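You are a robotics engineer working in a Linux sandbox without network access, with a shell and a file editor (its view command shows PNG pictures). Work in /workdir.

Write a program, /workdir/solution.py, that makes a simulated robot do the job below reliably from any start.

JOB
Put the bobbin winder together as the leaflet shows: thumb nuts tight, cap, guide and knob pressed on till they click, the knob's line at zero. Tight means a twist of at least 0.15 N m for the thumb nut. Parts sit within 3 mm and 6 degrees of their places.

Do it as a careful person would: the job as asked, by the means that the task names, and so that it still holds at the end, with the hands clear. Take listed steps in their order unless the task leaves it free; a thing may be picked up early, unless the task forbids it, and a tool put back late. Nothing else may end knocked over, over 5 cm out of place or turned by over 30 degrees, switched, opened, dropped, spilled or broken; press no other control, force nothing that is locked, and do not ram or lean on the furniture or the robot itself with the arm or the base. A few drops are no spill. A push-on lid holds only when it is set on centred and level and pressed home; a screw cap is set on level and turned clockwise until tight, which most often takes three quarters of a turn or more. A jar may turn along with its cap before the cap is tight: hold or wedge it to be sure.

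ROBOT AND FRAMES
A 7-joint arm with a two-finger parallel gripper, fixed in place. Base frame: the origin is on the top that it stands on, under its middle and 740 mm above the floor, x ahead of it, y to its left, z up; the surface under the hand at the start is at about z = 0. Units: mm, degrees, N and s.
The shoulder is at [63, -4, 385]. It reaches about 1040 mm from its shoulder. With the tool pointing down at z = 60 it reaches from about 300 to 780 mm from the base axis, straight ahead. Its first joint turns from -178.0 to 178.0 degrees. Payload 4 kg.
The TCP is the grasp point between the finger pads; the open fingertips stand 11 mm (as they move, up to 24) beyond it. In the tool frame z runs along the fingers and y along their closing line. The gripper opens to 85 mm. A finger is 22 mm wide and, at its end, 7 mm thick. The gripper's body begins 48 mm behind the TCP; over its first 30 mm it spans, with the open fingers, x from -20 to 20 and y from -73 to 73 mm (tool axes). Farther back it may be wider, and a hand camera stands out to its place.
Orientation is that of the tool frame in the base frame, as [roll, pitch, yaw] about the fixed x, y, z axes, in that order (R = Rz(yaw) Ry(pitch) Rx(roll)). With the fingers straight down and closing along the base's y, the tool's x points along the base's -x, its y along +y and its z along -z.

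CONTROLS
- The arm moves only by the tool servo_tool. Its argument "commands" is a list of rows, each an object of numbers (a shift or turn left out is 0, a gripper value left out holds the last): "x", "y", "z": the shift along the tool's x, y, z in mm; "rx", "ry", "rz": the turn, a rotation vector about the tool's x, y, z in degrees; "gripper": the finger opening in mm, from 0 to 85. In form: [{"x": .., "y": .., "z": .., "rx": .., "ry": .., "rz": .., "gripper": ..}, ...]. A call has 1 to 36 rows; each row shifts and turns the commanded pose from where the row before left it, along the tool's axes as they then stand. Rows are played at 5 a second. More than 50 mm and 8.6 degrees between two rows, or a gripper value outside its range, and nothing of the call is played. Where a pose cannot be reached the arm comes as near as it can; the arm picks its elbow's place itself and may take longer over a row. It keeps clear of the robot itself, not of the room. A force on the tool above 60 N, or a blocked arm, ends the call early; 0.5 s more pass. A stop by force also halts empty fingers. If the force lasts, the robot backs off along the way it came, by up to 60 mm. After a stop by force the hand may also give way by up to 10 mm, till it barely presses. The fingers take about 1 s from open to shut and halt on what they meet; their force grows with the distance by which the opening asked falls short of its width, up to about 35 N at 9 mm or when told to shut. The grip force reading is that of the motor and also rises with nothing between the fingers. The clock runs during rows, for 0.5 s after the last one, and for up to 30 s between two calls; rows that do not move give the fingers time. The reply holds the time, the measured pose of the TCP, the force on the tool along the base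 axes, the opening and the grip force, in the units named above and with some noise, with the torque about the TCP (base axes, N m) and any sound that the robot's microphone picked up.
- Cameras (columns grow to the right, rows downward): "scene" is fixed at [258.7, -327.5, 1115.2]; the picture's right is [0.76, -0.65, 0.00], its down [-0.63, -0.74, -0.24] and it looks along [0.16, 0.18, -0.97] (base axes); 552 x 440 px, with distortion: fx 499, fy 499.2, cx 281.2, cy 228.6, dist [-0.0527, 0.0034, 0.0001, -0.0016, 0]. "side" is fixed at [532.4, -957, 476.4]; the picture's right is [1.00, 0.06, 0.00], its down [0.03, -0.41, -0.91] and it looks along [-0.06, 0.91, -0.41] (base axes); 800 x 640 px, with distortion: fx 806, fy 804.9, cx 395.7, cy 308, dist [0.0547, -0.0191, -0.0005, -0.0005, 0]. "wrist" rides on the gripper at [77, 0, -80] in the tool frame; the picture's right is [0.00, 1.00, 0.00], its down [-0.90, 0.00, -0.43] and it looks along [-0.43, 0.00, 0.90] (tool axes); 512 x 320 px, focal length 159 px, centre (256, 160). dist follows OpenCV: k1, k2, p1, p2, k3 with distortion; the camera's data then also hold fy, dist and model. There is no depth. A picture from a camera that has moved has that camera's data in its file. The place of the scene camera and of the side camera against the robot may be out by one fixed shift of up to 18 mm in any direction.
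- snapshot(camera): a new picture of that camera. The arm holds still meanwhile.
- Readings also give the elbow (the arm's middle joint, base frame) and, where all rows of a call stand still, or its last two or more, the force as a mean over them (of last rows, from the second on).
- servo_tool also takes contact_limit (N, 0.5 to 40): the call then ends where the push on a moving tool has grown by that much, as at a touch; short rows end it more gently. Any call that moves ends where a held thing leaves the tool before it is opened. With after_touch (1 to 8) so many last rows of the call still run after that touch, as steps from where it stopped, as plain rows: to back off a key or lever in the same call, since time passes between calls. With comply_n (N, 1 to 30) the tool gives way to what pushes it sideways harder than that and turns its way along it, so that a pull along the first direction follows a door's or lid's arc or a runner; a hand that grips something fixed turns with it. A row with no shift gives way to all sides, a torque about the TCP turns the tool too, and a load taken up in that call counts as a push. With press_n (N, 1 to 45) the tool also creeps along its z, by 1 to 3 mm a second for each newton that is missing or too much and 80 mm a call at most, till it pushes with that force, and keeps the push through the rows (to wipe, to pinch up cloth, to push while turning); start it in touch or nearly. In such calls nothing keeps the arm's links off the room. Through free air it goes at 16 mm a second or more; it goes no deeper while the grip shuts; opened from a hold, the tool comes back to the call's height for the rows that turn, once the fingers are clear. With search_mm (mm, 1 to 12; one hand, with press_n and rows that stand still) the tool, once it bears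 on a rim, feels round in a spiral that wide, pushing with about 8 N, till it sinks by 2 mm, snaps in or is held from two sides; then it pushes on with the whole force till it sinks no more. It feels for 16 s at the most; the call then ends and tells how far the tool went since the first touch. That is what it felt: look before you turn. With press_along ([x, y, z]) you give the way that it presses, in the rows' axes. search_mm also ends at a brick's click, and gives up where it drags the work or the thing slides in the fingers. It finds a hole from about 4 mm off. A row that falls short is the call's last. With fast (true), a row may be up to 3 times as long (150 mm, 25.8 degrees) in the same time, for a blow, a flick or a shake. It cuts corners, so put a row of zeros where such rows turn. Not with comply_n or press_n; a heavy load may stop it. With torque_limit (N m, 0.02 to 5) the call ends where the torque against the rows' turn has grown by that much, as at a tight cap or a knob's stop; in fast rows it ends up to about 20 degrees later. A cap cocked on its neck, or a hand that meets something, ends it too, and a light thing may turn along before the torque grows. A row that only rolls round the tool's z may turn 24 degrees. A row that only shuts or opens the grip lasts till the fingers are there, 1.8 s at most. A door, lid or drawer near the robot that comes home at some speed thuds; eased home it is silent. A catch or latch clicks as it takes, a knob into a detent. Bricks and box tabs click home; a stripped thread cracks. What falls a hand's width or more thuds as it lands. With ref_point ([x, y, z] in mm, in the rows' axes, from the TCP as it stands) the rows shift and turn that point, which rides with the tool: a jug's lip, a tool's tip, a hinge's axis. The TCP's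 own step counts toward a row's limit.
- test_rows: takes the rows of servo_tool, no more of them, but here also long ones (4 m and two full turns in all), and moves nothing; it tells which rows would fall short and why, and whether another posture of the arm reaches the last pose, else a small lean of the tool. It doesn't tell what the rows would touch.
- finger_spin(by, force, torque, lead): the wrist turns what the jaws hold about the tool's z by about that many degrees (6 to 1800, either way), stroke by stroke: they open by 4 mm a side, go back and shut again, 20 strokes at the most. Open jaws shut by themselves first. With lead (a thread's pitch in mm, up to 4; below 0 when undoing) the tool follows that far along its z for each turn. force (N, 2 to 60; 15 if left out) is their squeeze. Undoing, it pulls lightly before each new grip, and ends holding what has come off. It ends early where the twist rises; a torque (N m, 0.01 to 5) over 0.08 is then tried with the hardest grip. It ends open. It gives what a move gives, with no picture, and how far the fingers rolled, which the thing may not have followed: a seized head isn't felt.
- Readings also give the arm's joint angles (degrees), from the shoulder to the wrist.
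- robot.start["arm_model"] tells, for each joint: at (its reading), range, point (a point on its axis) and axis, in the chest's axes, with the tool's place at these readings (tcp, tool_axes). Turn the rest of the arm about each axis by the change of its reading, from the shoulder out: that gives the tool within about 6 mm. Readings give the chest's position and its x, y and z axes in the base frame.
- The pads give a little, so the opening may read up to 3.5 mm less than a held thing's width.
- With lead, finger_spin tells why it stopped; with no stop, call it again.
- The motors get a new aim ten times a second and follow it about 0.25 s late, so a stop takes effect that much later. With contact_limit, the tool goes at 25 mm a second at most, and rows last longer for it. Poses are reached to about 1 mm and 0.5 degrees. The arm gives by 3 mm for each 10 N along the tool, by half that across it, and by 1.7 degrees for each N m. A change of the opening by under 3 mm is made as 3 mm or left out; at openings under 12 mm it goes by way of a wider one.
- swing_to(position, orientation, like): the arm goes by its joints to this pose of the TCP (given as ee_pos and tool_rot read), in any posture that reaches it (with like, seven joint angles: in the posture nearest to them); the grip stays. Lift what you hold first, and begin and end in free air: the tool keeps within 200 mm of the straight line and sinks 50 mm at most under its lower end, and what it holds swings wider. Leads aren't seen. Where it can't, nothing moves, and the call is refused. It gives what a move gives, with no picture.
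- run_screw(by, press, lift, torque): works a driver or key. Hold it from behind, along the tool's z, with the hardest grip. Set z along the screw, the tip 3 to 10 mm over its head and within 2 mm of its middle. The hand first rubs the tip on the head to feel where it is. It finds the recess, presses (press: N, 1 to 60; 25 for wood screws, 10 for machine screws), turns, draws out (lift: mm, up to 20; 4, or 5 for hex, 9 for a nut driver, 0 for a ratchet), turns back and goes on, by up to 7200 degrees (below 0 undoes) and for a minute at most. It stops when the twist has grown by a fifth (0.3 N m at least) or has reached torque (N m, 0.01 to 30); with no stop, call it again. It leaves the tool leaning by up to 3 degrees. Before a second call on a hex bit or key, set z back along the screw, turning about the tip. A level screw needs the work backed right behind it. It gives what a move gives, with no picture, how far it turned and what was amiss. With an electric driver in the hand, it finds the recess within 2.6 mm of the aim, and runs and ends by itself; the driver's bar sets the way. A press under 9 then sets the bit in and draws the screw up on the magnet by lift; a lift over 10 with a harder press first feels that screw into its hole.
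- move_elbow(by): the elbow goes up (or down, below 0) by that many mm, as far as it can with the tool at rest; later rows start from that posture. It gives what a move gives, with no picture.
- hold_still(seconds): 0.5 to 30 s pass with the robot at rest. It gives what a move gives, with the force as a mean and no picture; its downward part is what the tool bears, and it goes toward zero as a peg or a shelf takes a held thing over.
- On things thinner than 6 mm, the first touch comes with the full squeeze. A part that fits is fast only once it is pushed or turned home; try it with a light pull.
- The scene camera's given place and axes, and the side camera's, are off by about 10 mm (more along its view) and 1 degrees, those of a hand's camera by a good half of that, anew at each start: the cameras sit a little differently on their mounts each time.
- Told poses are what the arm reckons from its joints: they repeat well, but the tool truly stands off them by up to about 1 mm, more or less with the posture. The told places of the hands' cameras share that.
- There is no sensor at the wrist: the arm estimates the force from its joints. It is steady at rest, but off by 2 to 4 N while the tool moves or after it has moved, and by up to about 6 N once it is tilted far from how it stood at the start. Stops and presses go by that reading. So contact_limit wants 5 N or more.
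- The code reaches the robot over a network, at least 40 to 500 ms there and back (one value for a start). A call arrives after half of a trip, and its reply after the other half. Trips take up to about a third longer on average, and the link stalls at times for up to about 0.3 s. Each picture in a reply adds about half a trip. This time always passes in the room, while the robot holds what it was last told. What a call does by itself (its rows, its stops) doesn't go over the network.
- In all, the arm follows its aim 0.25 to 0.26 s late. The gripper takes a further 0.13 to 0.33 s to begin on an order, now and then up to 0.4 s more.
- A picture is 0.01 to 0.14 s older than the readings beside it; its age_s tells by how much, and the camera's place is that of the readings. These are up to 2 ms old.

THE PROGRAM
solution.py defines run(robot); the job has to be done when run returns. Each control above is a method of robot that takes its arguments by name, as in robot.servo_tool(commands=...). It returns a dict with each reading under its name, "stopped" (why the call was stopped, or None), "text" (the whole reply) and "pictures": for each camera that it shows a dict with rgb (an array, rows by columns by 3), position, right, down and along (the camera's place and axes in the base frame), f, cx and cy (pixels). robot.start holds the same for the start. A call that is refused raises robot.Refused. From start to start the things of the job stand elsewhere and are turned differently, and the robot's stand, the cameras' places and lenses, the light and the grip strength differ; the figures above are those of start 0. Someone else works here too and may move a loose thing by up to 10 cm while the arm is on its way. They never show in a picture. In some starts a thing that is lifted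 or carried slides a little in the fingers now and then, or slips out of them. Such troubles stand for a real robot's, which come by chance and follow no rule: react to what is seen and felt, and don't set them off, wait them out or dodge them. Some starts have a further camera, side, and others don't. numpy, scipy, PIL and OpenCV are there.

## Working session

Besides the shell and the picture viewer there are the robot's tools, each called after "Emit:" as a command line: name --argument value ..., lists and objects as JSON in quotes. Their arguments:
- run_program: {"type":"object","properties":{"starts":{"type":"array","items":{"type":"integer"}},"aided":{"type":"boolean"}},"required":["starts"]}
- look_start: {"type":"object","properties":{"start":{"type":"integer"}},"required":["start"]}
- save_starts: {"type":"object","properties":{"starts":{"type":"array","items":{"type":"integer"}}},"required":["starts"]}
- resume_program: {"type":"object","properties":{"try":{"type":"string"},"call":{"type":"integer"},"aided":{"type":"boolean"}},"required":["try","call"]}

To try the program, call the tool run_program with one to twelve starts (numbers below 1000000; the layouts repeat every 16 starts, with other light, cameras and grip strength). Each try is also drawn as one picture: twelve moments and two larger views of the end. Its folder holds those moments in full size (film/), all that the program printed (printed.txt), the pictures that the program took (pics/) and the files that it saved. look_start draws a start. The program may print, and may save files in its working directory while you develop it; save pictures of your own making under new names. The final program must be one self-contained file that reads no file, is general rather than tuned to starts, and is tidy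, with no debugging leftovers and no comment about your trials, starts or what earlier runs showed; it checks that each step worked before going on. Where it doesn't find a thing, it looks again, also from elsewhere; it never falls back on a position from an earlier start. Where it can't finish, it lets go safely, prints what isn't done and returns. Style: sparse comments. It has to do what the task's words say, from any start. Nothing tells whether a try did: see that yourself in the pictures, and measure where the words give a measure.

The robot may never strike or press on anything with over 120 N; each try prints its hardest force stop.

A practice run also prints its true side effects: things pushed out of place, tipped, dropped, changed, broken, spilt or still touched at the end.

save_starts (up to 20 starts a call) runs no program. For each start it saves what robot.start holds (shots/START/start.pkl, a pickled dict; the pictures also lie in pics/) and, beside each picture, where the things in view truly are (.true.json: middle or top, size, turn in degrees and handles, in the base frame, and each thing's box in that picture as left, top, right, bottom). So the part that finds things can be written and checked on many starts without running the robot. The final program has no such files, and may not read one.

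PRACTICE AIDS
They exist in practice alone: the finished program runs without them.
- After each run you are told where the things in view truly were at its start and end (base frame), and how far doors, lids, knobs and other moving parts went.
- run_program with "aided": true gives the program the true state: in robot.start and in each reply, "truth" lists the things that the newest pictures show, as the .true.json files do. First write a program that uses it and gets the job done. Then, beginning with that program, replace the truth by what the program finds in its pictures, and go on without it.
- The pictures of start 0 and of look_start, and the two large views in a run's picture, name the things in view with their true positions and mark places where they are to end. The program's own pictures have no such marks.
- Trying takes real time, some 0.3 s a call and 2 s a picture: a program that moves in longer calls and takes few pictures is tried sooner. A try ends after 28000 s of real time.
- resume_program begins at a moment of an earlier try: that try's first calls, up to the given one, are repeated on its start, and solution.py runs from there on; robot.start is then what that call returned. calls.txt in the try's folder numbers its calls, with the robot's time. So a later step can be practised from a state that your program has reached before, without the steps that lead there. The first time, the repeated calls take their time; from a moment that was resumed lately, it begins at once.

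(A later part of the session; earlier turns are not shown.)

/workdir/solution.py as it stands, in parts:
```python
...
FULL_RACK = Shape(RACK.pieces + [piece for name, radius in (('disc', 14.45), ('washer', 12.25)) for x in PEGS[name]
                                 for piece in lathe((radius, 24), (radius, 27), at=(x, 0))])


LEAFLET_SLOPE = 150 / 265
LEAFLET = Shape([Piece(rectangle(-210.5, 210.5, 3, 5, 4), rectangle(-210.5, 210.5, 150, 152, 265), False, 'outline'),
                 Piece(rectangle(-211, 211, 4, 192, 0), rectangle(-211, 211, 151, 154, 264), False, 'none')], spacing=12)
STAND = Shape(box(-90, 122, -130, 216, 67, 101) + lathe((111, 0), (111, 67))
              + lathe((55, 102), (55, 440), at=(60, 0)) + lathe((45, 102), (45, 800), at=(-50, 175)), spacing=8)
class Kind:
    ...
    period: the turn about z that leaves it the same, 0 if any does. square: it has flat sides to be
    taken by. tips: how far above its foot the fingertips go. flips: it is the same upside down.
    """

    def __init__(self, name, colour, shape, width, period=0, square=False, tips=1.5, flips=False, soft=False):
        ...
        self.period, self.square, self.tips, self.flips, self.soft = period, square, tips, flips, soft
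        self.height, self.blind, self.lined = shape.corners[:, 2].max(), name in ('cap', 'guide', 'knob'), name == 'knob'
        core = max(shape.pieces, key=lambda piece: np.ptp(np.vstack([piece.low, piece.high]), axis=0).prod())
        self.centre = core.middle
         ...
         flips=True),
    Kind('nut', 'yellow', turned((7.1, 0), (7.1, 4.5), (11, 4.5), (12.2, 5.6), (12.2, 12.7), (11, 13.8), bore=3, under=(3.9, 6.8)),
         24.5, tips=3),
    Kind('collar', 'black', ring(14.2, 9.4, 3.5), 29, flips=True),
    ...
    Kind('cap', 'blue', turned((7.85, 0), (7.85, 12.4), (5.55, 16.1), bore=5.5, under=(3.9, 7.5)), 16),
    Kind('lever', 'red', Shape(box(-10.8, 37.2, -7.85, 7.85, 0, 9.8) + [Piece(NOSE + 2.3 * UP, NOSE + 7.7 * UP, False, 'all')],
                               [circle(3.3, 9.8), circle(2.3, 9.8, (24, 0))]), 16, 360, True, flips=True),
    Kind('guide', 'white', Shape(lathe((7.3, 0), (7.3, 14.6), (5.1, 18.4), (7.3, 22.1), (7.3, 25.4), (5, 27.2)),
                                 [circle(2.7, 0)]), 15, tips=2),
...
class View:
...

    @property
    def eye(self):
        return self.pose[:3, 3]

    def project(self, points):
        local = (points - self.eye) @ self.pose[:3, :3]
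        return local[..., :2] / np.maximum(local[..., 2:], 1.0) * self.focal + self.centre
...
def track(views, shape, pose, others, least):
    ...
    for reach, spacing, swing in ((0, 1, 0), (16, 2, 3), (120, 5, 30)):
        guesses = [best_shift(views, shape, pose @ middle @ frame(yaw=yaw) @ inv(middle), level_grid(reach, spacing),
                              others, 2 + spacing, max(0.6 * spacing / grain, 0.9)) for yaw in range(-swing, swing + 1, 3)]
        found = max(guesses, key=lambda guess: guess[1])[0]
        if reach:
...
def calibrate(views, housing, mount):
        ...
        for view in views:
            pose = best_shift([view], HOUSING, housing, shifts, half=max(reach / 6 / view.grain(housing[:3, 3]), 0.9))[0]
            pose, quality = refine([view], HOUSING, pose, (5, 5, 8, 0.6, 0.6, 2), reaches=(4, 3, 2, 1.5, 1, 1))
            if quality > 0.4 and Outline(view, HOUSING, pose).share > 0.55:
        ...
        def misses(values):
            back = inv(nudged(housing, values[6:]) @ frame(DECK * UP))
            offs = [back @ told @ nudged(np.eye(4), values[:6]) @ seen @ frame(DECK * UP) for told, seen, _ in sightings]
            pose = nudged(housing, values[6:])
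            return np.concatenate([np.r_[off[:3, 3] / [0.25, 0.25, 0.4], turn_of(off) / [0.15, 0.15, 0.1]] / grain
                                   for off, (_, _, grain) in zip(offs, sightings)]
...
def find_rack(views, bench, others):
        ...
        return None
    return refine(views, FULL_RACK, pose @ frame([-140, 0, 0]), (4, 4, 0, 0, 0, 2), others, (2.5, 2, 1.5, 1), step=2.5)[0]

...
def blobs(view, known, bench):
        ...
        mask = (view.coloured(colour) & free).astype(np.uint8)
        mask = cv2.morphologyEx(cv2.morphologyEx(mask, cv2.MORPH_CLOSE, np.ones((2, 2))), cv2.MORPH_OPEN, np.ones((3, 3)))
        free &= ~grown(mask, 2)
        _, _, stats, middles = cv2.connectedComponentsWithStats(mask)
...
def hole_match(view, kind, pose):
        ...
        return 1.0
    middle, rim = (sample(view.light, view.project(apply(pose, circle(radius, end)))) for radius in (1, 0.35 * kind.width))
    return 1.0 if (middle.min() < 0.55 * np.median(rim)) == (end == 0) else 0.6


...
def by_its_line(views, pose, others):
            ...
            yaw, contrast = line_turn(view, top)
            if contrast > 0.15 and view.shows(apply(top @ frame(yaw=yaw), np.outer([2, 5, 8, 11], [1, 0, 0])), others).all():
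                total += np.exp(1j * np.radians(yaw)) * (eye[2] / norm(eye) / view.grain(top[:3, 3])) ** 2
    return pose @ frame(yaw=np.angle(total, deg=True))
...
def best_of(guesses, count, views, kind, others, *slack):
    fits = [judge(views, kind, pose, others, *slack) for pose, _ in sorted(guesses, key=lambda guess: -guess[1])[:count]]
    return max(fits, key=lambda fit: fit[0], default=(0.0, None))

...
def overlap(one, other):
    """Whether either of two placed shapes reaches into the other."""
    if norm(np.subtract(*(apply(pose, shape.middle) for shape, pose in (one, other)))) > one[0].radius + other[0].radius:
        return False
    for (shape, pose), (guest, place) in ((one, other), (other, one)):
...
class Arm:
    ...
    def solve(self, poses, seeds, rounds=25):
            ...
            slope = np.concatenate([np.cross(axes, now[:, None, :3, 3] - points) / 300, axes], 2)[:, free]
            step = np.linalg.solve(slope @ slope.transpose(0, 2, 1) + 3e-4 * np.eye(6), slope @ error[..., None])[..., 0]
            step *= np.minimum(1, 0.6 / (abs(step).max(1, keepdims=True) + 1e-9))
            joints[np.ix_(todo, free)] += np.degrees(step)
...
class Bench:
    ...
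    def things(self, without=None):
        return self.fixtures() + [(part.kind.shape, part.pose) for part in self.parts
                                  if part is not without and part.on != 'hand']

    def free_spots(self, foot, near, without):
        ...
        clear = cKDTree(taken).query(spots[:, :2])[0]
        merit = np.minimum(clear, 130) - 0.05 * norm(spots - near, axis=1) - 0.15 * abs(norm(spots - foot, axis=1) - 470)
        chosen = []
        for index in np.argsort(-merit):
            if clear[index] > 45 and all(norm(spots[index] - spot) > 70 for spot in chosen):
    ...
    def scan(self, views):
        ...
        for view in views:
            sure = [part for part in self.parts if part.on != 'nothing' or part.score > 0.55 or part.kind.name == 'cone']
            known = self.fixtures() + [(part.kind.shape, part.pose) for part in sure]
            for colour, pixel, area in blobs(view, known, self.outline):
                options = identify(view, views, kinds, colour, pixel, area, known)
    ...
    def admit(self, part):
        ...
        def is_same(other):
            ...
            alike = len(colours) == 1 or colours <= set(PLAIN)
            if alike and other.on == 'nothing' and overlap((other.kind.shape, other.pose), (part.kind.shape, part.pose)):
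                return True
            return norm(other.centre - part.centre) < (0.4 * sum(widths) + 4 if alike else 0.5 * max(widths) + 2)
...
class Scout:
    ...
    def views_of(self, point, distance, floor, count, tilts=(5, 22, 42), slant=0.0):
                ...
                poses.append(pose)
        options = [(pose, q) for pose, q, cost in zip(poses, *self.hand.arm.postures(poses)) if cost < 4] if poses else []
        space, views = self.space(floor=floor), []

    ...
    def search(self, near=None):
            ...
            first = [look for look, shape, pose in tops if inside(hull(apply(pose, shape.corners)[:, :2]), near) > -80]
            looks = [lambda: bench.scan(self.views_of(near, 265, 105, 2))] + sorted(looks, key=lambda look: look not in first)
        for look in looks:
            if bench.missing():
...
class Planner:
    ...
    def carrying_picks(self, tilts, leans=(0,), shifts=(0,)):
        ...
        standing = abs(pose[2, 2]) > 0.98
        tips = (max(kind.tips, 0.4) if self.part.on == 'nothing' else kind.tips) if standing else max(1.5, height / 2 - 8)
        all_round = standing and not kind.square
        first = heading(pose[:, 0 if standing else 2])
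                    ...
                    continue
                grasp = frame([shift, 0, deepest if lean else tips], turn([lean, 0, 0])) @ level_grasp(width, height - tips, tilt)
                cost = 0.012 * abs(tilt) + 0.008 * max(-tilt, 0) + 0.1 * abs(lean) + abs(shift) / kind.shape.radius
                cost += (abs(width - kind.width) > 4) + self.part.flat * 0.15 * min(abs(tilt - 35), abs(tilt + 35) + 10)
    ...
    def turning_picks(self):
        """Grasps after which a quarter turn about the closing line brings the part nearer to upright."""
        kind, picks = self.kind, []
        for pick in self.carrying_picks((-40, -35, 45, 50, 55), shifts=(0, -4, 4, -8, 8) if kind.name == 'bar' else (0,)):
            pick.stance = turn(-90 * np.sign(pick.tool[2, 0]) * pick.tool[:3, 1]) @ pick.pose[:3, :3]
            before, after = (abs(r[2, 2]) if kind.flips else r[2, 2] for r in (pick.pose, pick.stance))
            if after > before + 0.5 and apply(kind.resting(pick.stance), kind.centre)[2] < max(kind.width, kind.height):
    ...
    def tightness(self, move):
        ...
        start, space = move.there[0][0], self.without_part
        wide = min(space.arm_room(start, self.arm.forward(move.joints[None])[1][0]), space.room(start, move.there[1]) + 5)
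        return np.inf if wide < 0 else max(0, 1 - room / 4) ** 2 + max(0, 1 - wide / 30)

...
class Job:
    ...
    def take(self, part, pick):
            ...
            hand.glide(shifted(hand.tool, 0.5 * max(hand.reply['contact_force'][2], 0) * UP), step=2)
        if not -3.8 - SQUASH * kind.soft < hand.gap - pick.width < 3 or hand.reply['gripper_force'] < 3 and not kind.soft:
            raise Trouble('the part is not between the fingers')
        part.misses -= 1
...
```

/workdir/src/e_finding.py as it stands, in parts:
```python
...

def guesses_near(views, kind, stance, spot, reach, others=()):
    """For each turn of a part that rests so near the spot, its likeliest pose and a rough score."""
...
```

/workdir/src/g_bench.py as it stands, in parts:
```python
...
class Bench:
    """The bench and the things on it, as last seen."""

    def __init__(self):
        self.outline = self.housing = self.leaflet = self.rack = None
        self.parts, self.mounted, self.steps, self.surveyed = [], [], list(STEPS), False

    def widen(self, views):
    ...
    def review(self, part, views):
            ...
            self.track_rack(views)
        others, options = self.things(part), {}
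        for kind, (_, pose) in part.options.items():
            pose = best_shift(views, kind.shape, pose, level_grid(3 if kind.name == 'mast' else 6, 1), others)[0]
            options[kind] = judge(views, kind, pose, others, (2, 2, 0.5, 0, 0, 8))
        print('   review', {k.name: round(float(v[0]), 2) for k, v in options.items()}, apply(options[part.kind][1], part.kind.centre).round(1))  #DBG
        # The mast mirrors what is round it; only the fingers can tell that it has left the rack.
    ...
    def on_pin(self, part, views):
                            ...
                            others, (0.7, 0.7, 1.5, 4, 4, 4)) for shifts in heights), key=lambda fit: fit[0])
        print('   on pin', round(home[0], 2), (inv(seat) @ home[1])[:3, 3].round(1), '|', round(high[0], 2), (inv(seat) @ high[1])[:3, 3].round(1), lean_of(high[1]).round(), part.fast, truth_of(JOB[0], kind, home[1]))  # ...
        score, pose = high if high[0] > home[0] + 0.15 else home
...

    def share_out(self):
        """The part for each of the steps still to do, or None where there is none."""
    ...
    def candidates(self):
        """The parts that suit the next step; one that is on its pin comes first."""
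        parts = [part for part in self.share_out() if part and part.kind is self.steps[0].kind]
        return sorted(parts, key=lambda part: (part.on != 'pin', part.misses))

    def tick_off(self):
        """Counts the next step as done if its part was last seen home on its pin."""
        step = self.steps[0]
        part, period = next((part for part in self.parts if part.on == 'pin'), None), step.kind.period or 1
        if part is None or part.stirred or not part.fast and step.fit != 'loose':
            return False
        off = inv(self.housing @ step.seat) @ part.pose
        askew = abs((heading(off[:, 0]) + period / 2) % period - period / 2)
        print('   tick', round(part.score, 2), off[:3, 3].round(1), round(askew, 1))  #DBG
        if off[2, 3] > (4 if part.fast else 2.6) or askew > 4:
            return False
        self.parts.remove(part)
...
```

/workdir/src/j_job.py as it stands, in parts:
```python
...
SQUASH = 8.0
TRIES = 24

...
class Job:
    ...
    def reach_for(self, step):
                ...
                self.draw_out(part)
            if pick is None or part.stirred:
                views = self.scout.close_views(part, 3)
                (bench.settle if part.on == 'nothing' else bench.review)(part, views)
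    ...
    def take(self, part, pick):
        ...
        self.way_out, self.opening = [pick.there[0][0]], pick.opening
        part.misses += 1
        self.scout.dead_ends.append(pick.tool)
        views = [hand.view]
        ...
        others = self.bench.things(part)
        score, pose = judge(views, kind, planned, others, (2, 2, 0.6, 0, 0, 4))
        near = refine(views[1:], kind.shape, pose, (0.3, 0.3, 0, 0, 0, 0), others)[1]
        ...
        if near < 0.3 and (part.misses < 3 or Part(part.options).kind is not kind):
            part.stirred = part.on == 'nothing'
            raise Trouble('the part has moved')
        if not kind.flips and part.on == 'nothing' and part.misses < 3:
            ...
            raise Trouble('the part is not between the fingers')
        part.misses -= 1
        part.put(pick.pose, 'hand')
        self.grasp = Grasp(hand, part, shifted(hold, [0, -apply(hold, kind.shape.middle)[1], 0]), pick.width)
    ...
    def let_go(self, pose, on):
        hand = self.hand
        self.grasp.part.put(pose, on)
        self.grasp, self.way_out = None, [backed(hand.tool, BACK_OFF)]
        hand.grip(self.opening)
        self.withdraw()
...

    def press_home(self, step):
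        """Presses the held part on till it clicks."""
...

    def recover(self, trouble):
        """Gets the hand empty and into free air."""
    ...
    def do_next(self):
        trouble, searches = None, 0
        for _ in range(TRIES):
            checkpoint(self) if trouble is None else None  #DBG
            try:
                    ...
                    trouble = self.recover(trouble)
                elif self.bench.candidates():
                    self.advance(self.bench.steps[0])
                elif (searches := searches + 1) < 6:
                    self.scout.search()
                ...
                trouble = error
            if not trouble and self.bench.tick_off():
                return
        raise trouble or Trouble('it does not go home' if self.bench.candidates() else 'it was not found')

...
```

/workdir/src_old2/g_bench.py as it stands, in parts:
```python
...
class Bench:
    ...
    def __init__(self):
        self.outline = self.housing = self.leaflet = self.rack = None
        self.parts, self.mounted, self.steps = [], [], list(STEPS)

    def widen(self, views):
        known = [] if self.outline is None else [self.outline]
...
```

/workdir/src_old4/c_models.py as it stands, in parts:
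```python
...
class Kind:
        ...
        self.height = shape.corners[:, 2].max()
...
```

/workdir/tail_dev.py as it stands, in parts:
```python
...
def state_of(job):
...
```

View /workdir/v/show.png

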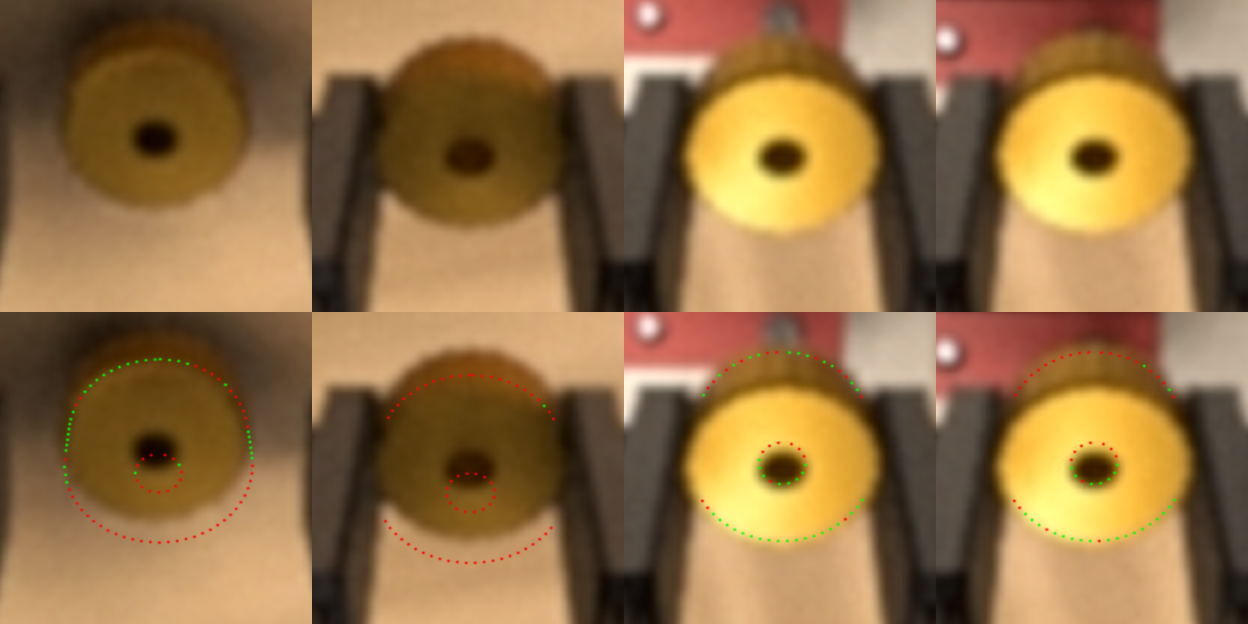

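```bash
cd /workdir; cp -r src src_old7; grep -n "\.fast" src/*.py | grep -v DBG | cut -c1-150; python - <<'EOF'
from ed import *
sub('e',"def guesses_near(",'''def refit(views, kind, pose, others, reach, slack):
    """The better of two fits: from this pose, and from the likeliest one within reach of it."""
    starts = pose, best_shift(views, kind.shape, pose, level_grid(reach, 1), others)[0]
    return max((judge(views, kind, start, others, slack) for start in starts), key=lambda fit: fit[0])


def guesses_near(''')
sub('g',"""        others, options = self.things(part), {}
        for kind, (_, pose) in part.options.items():
            pose = best_shift(views, kind.shape, pose, level_grid(3 if kind.name == 'mast' else 6, 1), others)[0]
            options[kind] = judge(views, kind, pose, others, (2, 2, 0.5, 0, 0, 8))
""","""        others, reach = self.things(part), 6 if part.on == 'nothing' else 3
        options = {kind: refit(views, kind, pose, others, reach, (2, 2, 0.5, 0, 0, 8))
                   for kind, (_, pose) in part.options.items()}
""")
sub('j',"score, pose = judge(views, kind, planned, others, (2, 2, 0.6, 0, 0, 4))","score, pose = refit(views, kind, planned, others, 4 if part.on == 'nothing' else 0, (2, 2, 0.6, 0, 0, 4))")
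EOF
cat > t43.py <<'EOF'
"""old against new review on logged picks"""
from inhand import *
import re
for f in sorted(glob.glob(f'/workdir/runs/{sys.argv[1]}')):
    LOG,S=load(f.split('/')[-1]); txt=open(f+'/log.txt').read()
    for m in re.finditer(r'(\w+) t ([\d.]+) (nothing|rack) \[(.*?)\] lean 0.0.*\n(?:   track.*\n)?   review (\{.*\}) \[(.*?)\]\n(?:   (?:gone|new).*\n)*   near (\S+).*\n(?:   measure (\S+))?',txt):
        kind=KINDS[m[1]]; sc=eval(m[5]).get(m[1]); 
        if m[8] and (float(m[8])<0.5 or float(m[7])<0.45): print(f[-12:],m[1],m[2],m[3],m[4],'|',m[6],'review',sc,'near',m[7],'measure',m[8])
EOF
python build.py tail_dev.py; OMP_NUM_THREADS=1 timeout 300 python t43.py '0[23][785]_*'
```

```text
src/g_bench.py:12:        self.fast, self.misses, self.stirred = False, 0, False
src/g_bench.py:225:        return 0.0 if twin and not part.fast else score, pose
src/g_bench.py:248:        if part is None or part.stirred or not part.fast and step.fit != 'loose':
src/g_bench.py:253:        if off[2, 3] > (4 if part.fast else 2.6) or askew > 4:
src/j_job.py:288:            if not hand.clicked and not part.fast:
src/j_job.py:291:        part.fast |= hand.clicked
src/j_job.py:302:                part.fast = 'torque asked' in stopped
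src/j_job.py:311:        if score < 0.45 or step.kind.lined or not (part.fast or step.fit == 'screw'):
src/j_job.py:314:        if score < (0.2 if part.fast else 0.4):
src/j_job.py:339:            part.fast = self.seat(step, lowest)
2451 linesTraceback (most recent call last):
  File "/workdir/t43.py", line 5, in <module>
    LOG,S=load(f.split('/')[-1]); txt=open(f+'/log.txt').read()
          ~~~~^^^^^^^^^^^^^^^^^^
  File "/workdir/inhand.py", line 4, in load
    run=glob.glob(f'/workdir/runs/{run}')[0]; LOG,state=pickle.load(open(run+'/views.pkl','rb'))
                                                                    ~~~~^^^^^^^^^^^^^^^^^^^^^^^
FileNotFoundError: [Errno 2] No such file or directory: '/workdir/runs/025_start0/views.pkl'
```

```bash
cd /workdir; cat > t43.py <<'EOF'
"""old against new review on logged picks"""
from inhand import *
import re
n=0
for f in sorted(sum((glob.glob(f'/workdir/runs/{g}') for g in sys.argv[1:]),[])):
    LOG,S=load(f.split('/')[-1]); txt=open(f+'/log.txt').read(); states=sorted(glob.glob(f+'/state_*.pkl'))
    for m in re.finditer(r'(\w+) t ([\d.]+) (nothing|rack) \[(.*?)\] lean \S+.*\n(?:   track.*\n)?   review (\{.*\}) \[(.*?)\]\n(?:   (?:gone|new).*\n)*   near (\S+).*\n(?:   measure (\S+))?',txt):
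        kind=KINDS[m[1]]; t=float(m[2]); c=np.array(m[4].split(),float)
        s=pickle.load(open([x for x in states if float(x[-11:-4])<=t+0.1][-1],'rb'))
        P=[o[m[1]][1] for o,on,k,fast in s['parts'] if m[1] in o and norm(apply(o[m[1]][1],kind.centre)-c)<1]
        if not P or m[3]=='rack': continue
        others=[(STAND,np.eye(4)),(HOUSING,s['housing']),(RACK,s['rack']),(LEAFLET,s['leaflet'])]
        V=[e['view']() for e in LOG if e['time']>t+0.1][:2]; n+=1
        a=judge(V[:1],kind,best_shift(V[:1],kind.shape,P[0],level_grid(6,1),others)[0],others); a2=judge(V,kind,a[1],others,(2,2,0.6,0,0,4))
        b=refit(V[:1],kind,P[0],others,6,(2,2,0.5,0,0,8)); b2=refit(V,kind,b[1],others,4,(2,2,0.6,0,0,4))
        d=apart(a2[1],b2[1],kind.centre)[0]
        if d>0.7 or m[8] and float(m[8])<0.4: print(f[-12:],m[1],t,'old',round(a[0],2),round(a2[0],2),'new',round(b[0],2),round(b2[0],2),'apart',round(d,1),'near',m[7],'measure',m[8],flush=True)
print(n)
EOF
OMP_NUM_THREADS=1 timeout 550 python t43.py '027_*' '028_*' '035_*'
```

```text
027_start105 bar 1799.1 old 0.72 0.64 new 0.73 0.64 apart 0.0 near 0.63 measure 0.36
027_start106 disc 586.6 old 0.24 0.14 new 0.24 0.2 apart 4.4 near 0.09 measure None
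027_start106 disc 630.7 old 0.23 0.15 new 0.23 0.2 apart 2.2 near 0.14 measure None
027_start106 disc 657.9 old 0.35 0.26 new 0.35 0.26 apart 0.0 near 0.25 measure 0.05
027_start106 guide 2081.2 old 0.61 0.66 new 0.61 0.68 apart 0.9 near 0.69 measure 0.72
028_start110 pad 1625.8 old 0.67 0.7 new 0.67 0.7 apart 0.0 near 0.72 measure 0.31
035_start116 guide 1275.4 old 0.58 0.68 new 0.59 0.65 apart 1.0 near 0.77 measure 0.78
035_start123 nut 1054.7 old 0.44 0.37 new 0.62 0.68 apart 4.2 near 0.38 measure 0.21
035_start123 nut 1357.4 old 0.37 0.29 new 0.55 0.48 apart 3.8 near 0.48 measure 0.74
366
```

```bash
cd /workdir; python - <<'EOF'
from ed import *
sub('g',"        self.fast, self.misses, self.stirred = False, 0, False\n","        self.misses, self.stirred = 0, False\n")
sub('g','''    """The bench and the things on it, as last seen."""
''','''    """The bench and the things on it, as last seen.

    fast: the part for the next step has been felt to seat, to click or to come tight.
    """
''')
sub('g',"""        self.parts, self.mounted, self.steps, self.surveyed = [], [], list(STEPS), False
""","""        self.parts, self.mounted, self.steps = [], [], list(STEPS)
        self.surveyed = self.fast = False
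""")
sub('g',"part.fast, truth_of","self.fast, truth_of")
sub('g',"twin and not part.fast else score, pose\n",'''twin and not self.fast else score, pose

    def is_home(self, pose):
        """Whether the next step is done if its part sits so."""
        step = self.steps[0]
        off, period = inv(self.housing @ step.seat) @ pose, step.kind.period or 1
        askew = abs((heading(off[:, 0]) + period / 2) % period - period / 2)
        print('   tick', off[:3, 3].round(1), round(askew, 1))  #DBG
        return (self.fast or step.fit == 'loose') and off[2, 3] < (4 if self.fast else 2.6) and askew < 4

    def inspect(self, part, views):
        """Finds how a part sits on its pin. A single view counts only if it bears out what was felt."""
        score, pose = self.on_pin(part, views)
        part.stirred = len(views) == 1 and not (self.fast and score > 0.45 and self.is_home(pose))
        if score > (0.2 if self.fast else 0.4):
            part.put(pose, 'pin')
        elif not part.stirred:
            self.parts.remove(part)
''')
span('g',"    def tick_off(self):",None,'''    def tick_off(self):
        """Counts the next step as done if its part was last seen home on its pin."""
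        part = next((part for part in self.parts if part.on == 'pin'), None)
        if part is None or part.stirred or not self.is_home(part.pose):
            return False
        seat = self.steps.pop(0).seat
        self.parts.remove(part)
        self.mounted.append((part.kind, seat @ frame(yaw=heading((inv(self.housing @ seat) @ part.pose)[:, 0]))))
        self.fast = False
        return True
''')
EOF
grep -n "close_views" src/*.py | cut -c1-140
```

```text
src/h_scout.py:87:    def close_views(self, part, count):
src/h_scout.py:151:                bench.settle(part, self.close_views(part, 3), 0.45)
src/h_scout.py:163:            part.options[step.kind] = bench.on_pin(part, self.close_views(part, 2))
src/j_job.py:103:                views = self.scout.close_views(part, 3)
src/j_job.py:312:            views += self.scout.close_views(part, 2)
```

```bash
cd /workdir; python - <<'EOF'
from ed import *
span('g',"    def inspect(self, part, views):","    def share_out",'''    def inspect(self, part, views, glance=False):
        """Finds how a part sits on its pin. A glance counts only if it bears out what was felt."""
        score, pose = self.on_pin(part, views)
        part.stirred = glance and (part.kind.lined or not (self.fast and score > 0.45 and self.is_home(pose)))
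        if score > (0.2 if self.fast else 0.4):
            part.put(pose, 'pin')
        elif not part.stirred:
            self.parts.remove(part)

''')
sub('g','''"""The parts that suit the next step; one that is on its pin comes first."""''','''"""The parts that suit the next step; one that is on its pin rules the others out."""''')
sub('g',"return sorted(parts, key=lambda part: (part.on != 'pin', part.misses))","return [part for part in parts if part.on == 'pin'] or sorted(parts, key=lambda part: part.misses)")
sub('j',"TRIES = 24","TRIES = 30")
sub('j',"""            if pick is None or part.stirred:
                views =""","""            if part.on == 'pin' and (pick is None or part.stirred):
                part.stirred = True
                break
            if pick is None or part.stirred:
                views =""")
sub('j',"""        part.misses += 1
""","""        part.misses, part.stirred = part.misses + 1, part.on == 'pin'
""")
sub('j',"""            part.stirred = part.on == 'nothing'
            raise Trouble('the part has moved')""","""            part.stirred = part.on != 'rack'
            raise Trouble('the part has moved')""")
sub('j',"        part.misses -= 1\n","        part.misses, part.stirred = part.misses - 1, False\n")
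span('j',"    def press_home(self, step):","    def recover(",'''    def press_home(self):
        """Presses the held part on till it clicks; returns whether it has."""
        hand = self.hand
        for force in (20, 30, 40):
            if not hand.clicked and not self.bench.fast:
                hand.press_down(force, 3)
                print('   press', force, hand.clicked, self.grasp.pose[2, 3].round(1))  #DBG
        hand.glide(shifted(hand.tool, 0.08 * max(hand.reply['contact_force'][2], 0) * UP), step=1)
        return hand.clicked or self.bench.fast

    def tighten(self):
        """Spins the held nut down; returns whether it has taken the twist."""
        hand = self.hand
        hand.holding = None
        for _ in range(6):
            stopped = hand.call('finger_spin', by=900, force=15, torque=0.25, lead=1.0)
            print('   spun', stopped, hand.tool[:3, 3], [l for l in hand.reply['text'].splitlines() if 'rolled' in l])  #DBG
            if stopped:
                return 'torque asked' in stopped
        return False

    def advance(self, step):
        """Takes the part for this step and brings it one stage on."""
        hand, bench = self.hand, self.bench
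        part, pick = self.reach_for(step)
        on_pin, hand.clicked, lowest = part.on == 'pin', False, step.height
        self.take(part, pick)
        if not on_pin:
            bench.fast = False
            if hand.glide(self.way_out[0], step=4, contact_limit=15):
                raise Trouble('the part does not come away')
            self.withdraw()
            self.grasp.measure(hand.look())
            self.scout.dead_ends.pop()
            if pick.stance is not None:
                return self.set_down(step, pick.stance)
            lowest = self.thread(step)
        elif step.fit != 'screw':
            self.sight(step)
            aligned = self.in_line(step, self.grasp.pose, self.height())
            hand.glide(aligned @ inv(self.grasp.hold), step=1, contact_limit=12)
        if step.fit == 'loose':
            bench.fast = self.seat(step, lowest)
        elif step.fit == 'click':
            bench.fast = self.press_home()
        elif on_pin:
            bench.fast = self.tighten()
        else:
            self.lower(step.entry - 8, 1, 6)
        self.let_go(part.pose if step.fit == 'screw' and on_pin else self.grasp.pose, 'pin')
        views = [hand.look()]
        bench.track_housing(views)
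        bench.inspect(part, views, glance=True)

''')
sub('j',"""        self.grasp.part.put(pose, on)
""","""        self.grasp.part.put(pose, on)
        self.grasp.part.stirred |= on == 'pin'
""")
sub('j',"""        trouble, searches = None, 0
        for _ in range(TRIES):
""","""        bench, trouble, searches = self.bench, None, 0
        for _ in range(TRIES):
            part = next(iter(bench.candidates()), None)
""")
sub('j',"""                elif self.bench.candidates():
                    self.advance(self.bench.steps[0])
""","""                elif part and part.on == 'pin' and part.stirred:
                    bench.inspect(part, self.scout.close_views(part, 3))
                elif part:
                    self.advance(bench.steps[0])
""")
sub('j',"if not trouble and self.bench.tick_off():","if not trouble and bench.tick_off():")
sub('j',"'it does not go home' if self.bench.candidates()","'it does not go home' if bench.candidates()")
sub('tail_dev.py',"p.kind.name,p.fast) for","p.kind.name,b.fast) for")
sub('tail_dev.py',"p.fast=fast;","b.fast=b.fast or fast;")
sub('tail_dev.py',"TRIES=14; ","")
EOF
sed -n '/def do_next/,/def assemble/p' src/j_job.py; grep -n "candidates()" src/*.py | cut -c1-130
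```

```text
    def do_next(self):
        bench, trouble, searches = self.bench, None, 0
        for _ in range(TRIES):
            part = next(iter(bench.candidates()), None)
            checkpoint(self) if trouble is None else None  #DBG
            try:
                if trouble:
                    trouble = self.recover(trouble)
                elif part and part.on == 'pin' and part.stirred:
                    bench.inspect(part, self.scout.close_views(part, 3))
                elif part:
                    self.advance(bench.steps[0])
                elif (searches := searches + 1) < 6:
                    self.scout.search()
            except Trouble as error:
                print('   TROUBLE', self.hand.reply['time'], error)  #DBG
                trouble = error
            if not trouble and bench.tick_off():
                return
        raise trouble or Trouble('it does not go home' if bench.candidates() else 'it was not found')

    def assemble(self):
src/h_scout.py:15:        if bench.surveyed and not bench.candidates():
src/j_job.py:95:            if not bench.candidates():
src/j_job.py:97:            plans = ((part, self.plan(part, Planner.pick, step)) for part in bench.candidates())
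src/j_job.py:98:            part, pick = next((plan for plan in plans if plan[1]), (bench.candidates()[0], None))
src/j_job.py:116:            if part in bench.candidates() and not part.stirred:
src/j_job.py:364:            part = next(iter(bench.candidates()), None)
src/j_job.py:380:        raise trouble or Trouble('it does not go home' if bench.candidates() else 'it was not found')
```

```bash
cd /workdir; python - <<'EOF'
from ed import *
sub('j',"        self.grasp.part.stirred |= on == 'pin'\n","")
sub('j',"""        views = [hand.look()]
        bench.track_housing(views)
        bench.inspect""","""        part.stirred, views = True, [hand.look()]
        bench.track_housing(views)
        bench.inspect""")
EOF
cat src/b_shapes.py; awk 'length>120 && !/#DBG/ {print FILENAME": "FNR": "length}' src/*.py
```

```text
# ---------------------------------------------------------------- shapes

class Piece:
    """A convex solid between two level rings. edges: 'all', 'outline', 'top outline' or 'none'."""

    def __init__(self, low, high, smooth, edges):
        self.low, self.high, self.smooth, self.edges = low, high, smooth, edges
        sides = np.cross(np.roll(low + high, -1, 0) - low - high, high - low)
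        self.normals = np.vstack([sides / norm(sides, axis=1)[:, None], -UP, UP])
        self.offsets = (self.normals * np.vstack([low, low[0], high[0]])).sum(1)
        self.middle = (low + high).mean(0) / 2
        self.radius = norm(np.vstack([low, high]) - self.middle, axis=1).max()
        self.above = self.below = None

    def segments(self, eye):
        """The edges that show from eye, as starts, ends and whether they lie on the outline."""
        front = self.normals @ eye > self.offsets
        side, before = front[:-2], np.roll(front[:-2], 1)
        top = (self.above.normals @ eye > self.above.offsets)[:-2] if self.above else front[-1]
        sharp = self.edges == 'all'
        groups = [(self.high, np.roll(self.high, -1, 0), side, top, sharp and not self.above),
                  (self.low, self.high, side, before, sharp and not self.smooth),
                  (self.low, np.roll(self.low, -1, 0), side, front[-2], sharp)]
        count = {'none': 0, 'top outline': 1}.get(self.edges, 2 if self.below else 3)
        for start, end, a, b, creases in groups[:count]:
            keep = (a | b) if creases else (a ^ b)
            yield start[keep], end[keep], (a ^ b)[keep]


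def circle(radius, z, at=(0, 0), sides=32):
    angles = np.arange(sides) * 2 * np.pi / sides
    return np.c_[at[0] + radius * np.cos(angles), at[1] + radius * np.sin(angles), np.full(sides, z)]


def rectangle(x0, x1, y0, y1, z):
    return np.array([[x0, y0, z], [x1, y0, z], [x1, y1, z], [x0, y1, z]], float)


def lathe(*profile, at=(0, 0), edges='outline'):
    """A turned solid from (radius, height) pairs, bottom first."""
    pieces = [Piece(circle(r0, z0, at), circle(r1, z1, at), True, edges)
              for (r0, z0), (r1, z1) in zip(profile, profile[1:]) if z1 > z0]
    for lower, upper in zip(pieces, pieces[1:]):
        if np.allclose(lower.high, upper.low):
            lower.above, upper.below = upper, lower
    return pieces


def box(x0, x1, y0, y1, z0, z1, edges='all'):
    return [Piece(rectangle(x0, x1, y0, y1, z0), rectangle(x0, x1, y0, y1, z1), False, edges)]


def along(starts, ends, spacing):
    """Evenly spread points on segments, with the segment that each lies on."""
    lengths = norm(ends - starts, axis=1)
    total = np.cumsum(lengths)
    marks = np.arange(spacing / 2, total[-1], spacing) if len(total) else np.zeros(0)
    index = np.searchsorted(total, marks)
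    share = 1 - (total[index] - marks) / lengths[index]
    return starts[index] + share[:, None] * (ends - starts)[index], index


class Shape:
    """Convex pieces, and closed lines such as the rims of holes on their faces."""

    def __init__(self, pieces, marks=(), spacing=4.0):
        self.pieces, self.marks, self.spacing = pieces, list(marks), spacing
        self.corners = np.vstack([ring for p in pieces for ring in (p.low, p.high)])
        self.middle = (self.corners.min(0) + self.corners.max(0)) / 2
        self.radius = norm(self.corners - self.middle, axis=1).max()
        self.bounds = np.array([[*piece.middle, piece.radius] for piece in pieces])
        self._skin = None

    def contour(self, eye, spacing):
        groups = [g for piece in self.pieces for g in piece.segments(eye)]
        groups += [(m, np.roll(m, -1, 0), np.zeros(len(m), bool)) for m in self.marks]
        starts, ends, outline = (np.concatenate(column) for column in zip(*groups))
        points, index = along(starts, ends, spacing)
        tangents = (ends - starts)[index]
        return points, tangents / norm(tangents, axis=1)[:, None], outline[index]

    def hides(self, eye, points, shrink):
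        """Which points the shape hides from eye."""
        hidden = np.zeros(len(points), bool)
        rays = points - eye
        lengths = norm(rays, axis=1)[:, None]
        middles, radii = self.bounds[:, :3] - eye, self.bounds[:, 3] - min(shrink, 0)
        ahead = np.clip(rays @ middles.T / lengths, 0, lengths)
        close = (middles ** 2).sum(1) - 2 * ahead * (rays @ middles.T) / lengths + ahead ** 2 < radii ** 2
        for number in np.nonzero(close.any(0))[0]:
            piece, near = self.pieces[number], np.nonzero(close[:, number] & ~hidden)[0]
            rate = rays[near] @ piece.normals.T
            cut = (piece.offsets - shrink - piece.normals @ eye) / np.where(rate == 0, 1e-9, rate)
            enter = np.where(rate < 0, cut, 0).max(1)
            hidden[near] = enter < np.minimum(np.where(rate >= 0, cut, 1).min(1), 1)
        return hidden

    def skin(self):
        """Points spread over the surface, for checks of clearance."""
        if self._skin is None:
            points = []
            for p in self.pieces:
                centre = p.high.mean(0)
                rings = [p.low + (p.high - p.low) * s for s in self._steps(norm(p.high[0] - p.low[0]))]
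                rings += [p.high + (centre - p.high) * s for s in self._steps(norm(p.high[0] - centre))[1:-1]]
                points += [along(r, np.roll(r, -1, 0), self.spacing)[0] for r in rings]
                points += [] if p.smooth else [p.low, p.high]
            self._skin = np.vstack(points)
        return self._skin

    def _steps(self, length):
        return np.linspace(0, 1, int(length / self.spacing) + 2)


def fingertip(gap):
    """How far the fingertips stand beyond the TCP at this opening."""
    return np.sqrt(57.1 ** 2 - (gap / 2 - 4.9) ** 2) - 32.2


def hand_boxes(gap):
    """Fingers first, then linkage, body and cameras, as x0, x1, y0, y1, z0, z1 in the tool frame."""
    tip, y, wide = fingertip(gap), gap / 2, 58 + 0.18 * gap
    side = [(-11, 11, y, y + 7, tip - 38, tip), (-9, 9, y + 6, y + 14, tip - 44, tip - 6),
            (-14, 14, y + 1, y + 27, tip - 58, tip - 39),
            (-19, 19, min(y - 2, 10), max(y + 29, wide - 9), -66, tip - 52)]
    boxes = [b for x0, x1, y0, y1, z0, z1 in side
             for b in ((x0, x1, y0, y1, z0, z1), (x0, x1, -y1, -y0, z0, z1))]
    return np.array(boxes + [(-20, 20, -22, 22, -70, -48), (-21, 21, -wide, wide, -98, -62),
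                             (-38, 38, -40, 40, -200, -88), (-57, -36, -22, 22, -124, -77),
                             (36, 99, -14, 14, -122, -79), (30, 85, -48, 48, -168, -130)], float)
src/c_models.py: 47: 121
src/c_models.py: 62: 121
src/c_models.py: 97: 131
src/c_models.py: 103: 127
src/d_vision.py: 229: 123
src/e_finding.py: 123: 121
src/e_finding.py: 132: 121
src/e_finding.py: 158: 122
src/e_finding.py: 170: 122
src/e_finding.py: 214: 123
src/e_finding.py: 246: 125
src/e_finding.py: 277: 121
src/e_finding.py: 322: 121
src/f_arm.py: 41: 121
src/g_bench.py: 107: 121
src/g_bench.py: 144: 121
src/g_bench.py: 157: 121
src/h_scout.py: 75: 122
src/h_scout.py: 129: 126
src/i_grasps.py: 68: 122
src/i_grasps.py: 83: 130
src/i_grasps.py: 92: 122
src/i_grasps.py: 161: 122
src/j_job.py: 174: 122
```

```bash
cd /workdir; python - <<'EOF'
from ed import *
sub('c',"""LEAFLET = Shape([Piece(rectangle(-210.5, 210.5, 3, 5, 4), rectangle(-210.5, 210.5, 150, 152, 265), False, 'outline'),
                 Piece(rectangle(-211, 211, 4, 192, 0), rectangle(-211, 211, 151, 154, 264), False, 'none')], spacing=12)""",
"""LEAFLET = Shape([Piece(rectangle(-210.5, 210.5, 3, 5, 4), rectangle(-210.5, 210.5, 150, 152, 265), False, 'outline'),
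                 Piece(rectangle(-211, 211, 4, 192, 0), rectangle(-211, 211, 151, 154, 264), False, 'none')],
                spacing=12)""")
sub('c',"""(x, 0))])


LEAFLET_SLOPE""","""(x, 0))])

LEAFLET_SLOPE""")
sub('c',"""        self.height, self.blind, self.lined = shape.corners[:, 2].max(), name in ('cap', 'guide', 'knob'), name == 'knob'
""","""        self.height = shape.corners[:, 2].max()
        self.blind, self.lined = name in ('cap', 'guide', 'knob'), name == 'knob'
""")
sub('c',"""    taken by. tips: how far above its foot the fingertips go. flips: it is the same upside down.
""","""    taken by. tips: how far above its foot the fingertips go. flips: it is the same upside down.
    blind: its hole is open at the foot only. lined: a line on its top shows its turn.
""")
sub('c',"""(12.2, 12.7), (11, 13.8), bore=3, under=(3.9, 6.8)),
         24.5, tips=3),""","""(12.2, 12.7), (11, 13.8),
                                 bore=3, under=(3.9, 6.8)), 24.5, tips=3),""")
sub('c',"""Shape(box(-10.8, 37.2, -7.85, 7.85, 0, 9.8) + [Piece(NOSE + 2.3 * UP, NOSE + 7.7 * UP, False, 'all')],
""","""Shape(box(-10.8, 37.2, -7.85, 7.85, 0, 9.8)
                               + [Piece(NOSE + 2.3 * UP, NOSE + 7.7 * UP, False, 'all')],
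""")
sub('d',"""level_grid(reach, spacing),
                              others, 2 + spacing, max(0.6 * spacing / grain, 0.9)) for yaw in range(-swing, swing + 1, 3)]""",
"""level_grid(reach, spacing),
                              others, 2 + spacing, max(0.6 * spacing / grain, 0.9))
                   for yaw in range(-swing, swing + 1, 3)]""")
sub('e',"""            pose = best_shift([view], HOUSING, housing, shifts, half=max(reach / 6 / view.grain(housing[:3, 3]), 0.9))[0]
""","""            half = max(reach / 6 / view.grain(housing[:3, 3]), 0.9)
            pose = best_shift([view], HOUSING, housing, shifts, half=half)[0]
""")
sub('e',"""            back = inv(nudged(housing, values[6:]) @ frame(DECK * UP))
            offs = [back @ told @ nudged(np.eye(4), values[:6]) @ seen @ frame(DECK * UP) for told, seen, _ in sightings]
            pose = nudged(housing, values[6:])
""","""            camera, pose, deck = nudged(np.eye(4), values[:6]), nudged(housing, values[6:]), frame(DECK * UP)
            offs = [inv(pose @ deck) @ told @ camera @ seen @ deck for told, seen, _ in sightings]
""")
sub('e',"""    return refine(views, FULL_RACK, pose @ frame([-140, 0, 0]), (4, 4, 0, 0, 0, 2), others, (2.5, 2, 1.5, 1), step=2.5)[0]""",
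"""    pose = pose @ frame([-140, 0, 0])
    return refine(views, FULL_RACK, pose, (4, 4, 0, 0, 0, 2), others, (2.5, 2, 1.5, 1), step=2.5)[0]""")
sub('e',"""        mask = cv2.morphologyEx(cv2.morphologyEx(mask, cv2.MORPH_CLOSE, np.ones((2, 2))), cv2.MORPH_OPEN, np.ones((3, 3)))
""","""        mask = cv2.morphologyEx(mask, cv2.MORPH_CLOSE, np.ones((2, 2)))
        mask = cv2.morphologyEx(mask, cv2.MORPH_OPEN, np.ones((3, 3)))
""")
sub('e',"""    middle, rim = (sample(view.light, view.project(apply(pose, circle(radius, end)))) for radius in (1, 0.35 * kind.width))
""","""    middle, rim = (sample(view.light, view.project(apply(pose, circle(radius, end))))
                   for radius in (1, 0.35 * kind.width))
""")
sub('e',"""            if contrast > 0.15 and view.shows(apply(top @ frame(yaw=yaw), np.outer([2, 5, 8, 11], [1, 0, 0])), others).all():
""","""            line = apply(top @ frame(yaw=yaw), np.outer([2, 5, 8, 11], [1, 0, 0]))
            if contrast > 0.15 and view.shows(line, others).all():
""")
sub('e',"""    fits = [judge(views, kind, pose, others, *slack) for pose, _ in sorted(guesses, key=lambda guess: -guess[1])[:count]]
""","""    likeliest = sorted(guesses, key=lambda guess: -guess[1])[:count]
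    fits = [judge(views, kind, pose, others, *slack) for pose, _ in likeliest]
""")
sub('e',"""    if norm(np.subtract(*(apply(pose, shape.middle) for shape, pose in (one, other)))) > one[0].radius + other[0].radius:
""","""    middles = [apply(pose, shape.middle) for shape, pose in (one, other)]
    if norm(middles[0] - middles[1]) > one[0].radius + other[0].radius:
""")
sub('f',"""            step = np.linalg.solve(slope @ slope.transpose(0, 2, 1) + 3e-4 * np.eye(6), slope @ error[..., None])[..., 0]
""","""            damped = slope @ slope.transpose(0, 2, 1) + 3e-4 * np.eye(6)
            step = np.linalg.solve(damped, slope @ error[..., None])[..., 0]
""")
sub('g',"""        merit = np.minimum(clear, 130) - 0.05 * norm(spots - near, axis=1) - 0.15 * abs(norm(spots - foot, axis=1) - 470)
""","""        merit = np.minimum(clear, 130) - 0.05 * norm(spots - near, axis=1)
        merit -= 0.15 * abs(norm(spots - foot, axis=1) - 470)
""")
sub('g',"""            sure = [part for part in self.parts if part.on != 'nothing' or part.score > 0.55 or part.kind.name == 'cone']
""","""            sure = [part for part in self.parts
                    if part.on != 'nothing' or part.score > 0.55 or part.kind.name == 'cone']
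""")
sub('g',"""            if alike and other.on == 'nothing' and overlap((other.kind.shape, other.pose), (part.kind.shape, part.pose)):
""","""            if alike and other.on == 'nothing' and overlap(other.solid, part.solid):
""")
sub('g',"""    @property
    def flat(self):""","""    @property
    def solid(self):
        return self.kind.shape, self.pose

    @property
    def flat(self):""")
sub('g',"""        return self.fixtures() + [(part.kind.shape, part.pose) for part in self.parts
                                  if part is not without and part.on != 'hand']""","""        return self.fixtures() + [part.solid for part in self.parts if part is not without and part.on != 'hand']""")
sub('g',"[(part.kind.shape, part.pose) for part in sure]","[part.solid for part in sure]")
sub('h',"""        options = [(pose, q) for pose, q, cost in zip(poses, *self.hand.arm.postures(poses)) if cost < 4] if poses else []
""","""        postures = self.hand.arm.postures(poses) if poses else ([], [])
        options = [(pose, q) for pose, q, cost in zip(poses, *postures) if cost < 4]
""")
sub('h',"""            looks = [lambda: bench.scan(self.views_of(near, 265, 105, 2))] + sorted(looks, key=lambda look: look not in first)
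""","""            looks.sort(key=lambda look: look not in first)
            looks.insert(0, lambda: bench.scan(self.views_of(near, 265, 105, 2)))
""")
sub('i',"""        tips = (max(kind.tips, 0.4) if self.part.on == 'nothing' else kind.tips) if standing else max(1.5, height / 2 - 8)
""","""        tips = max(kind.tips, 0.4) if self.part.on == 'nothing' else kind.tips
        tips = tips if standing else max(1.5, height / 2 - 8)
""")
sub('i',"""                grasp = frame([shift, 0, deepest if lean else tips], turn([lean, 0, 0])) @ level_grasp(width, height - tips, tilt)
""","""                grasp = (frame([shift, 0, deepest if lean else tips], turn([lean, 0, 0]))
                         @ level_grasp(width, height - tips, tilt))
""")
sub('i',"""        kind, picks = self.kind, []
        for pick in self.carrying_picks((-40, -35, 45, 50, 55), shifts=(0, -4, 4, -8, 8) if kind.name == 'bar' else (0,)):
""","""        kind, picks = self.kind, []
        shifts = (0, -4, 4, -8, 8) if kind.name == 'bar' else (0,)
        for pick in self.carrying_picks((-40, -35, 45, 50, 55), shifts=shifts):
""")
sub('i',"""        wide = min(space.arm_room(start, self.arm.forward(move.joints[None])[1][0]), space.room(start, move.there[1]) + 5)
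""","""        joint_points = self.arm.forward(move.joints[None])[1][0]
        wide = min(space.arm_room(start, joint_points), space.room(start, move.there[1]) + 5)
""")
sub('j',"""        if not -3.8 - SQUASH * kind.soft < hand.gap - pick.width < 3 or hand.reply['gripper_force'] < 3 and not kind.soft:
""","""        slack = hand.reply['gripper_force'] < 3 and not kind.soft
        if slack or not -3.8 - SQUASH * kind.soft < hand.gap - pick.width < 3:
""")
EOF
awk 'length>120 && !/#DBG/ {print FILENAME": "FNR": "length}' src/*.py; python build.py final; python -m pyflakes solution.py 2>&1 | head; ./dv.sh 'pass'
```

```text
2378 lines
python3.13: No module named pyflakes
2486 lines
```

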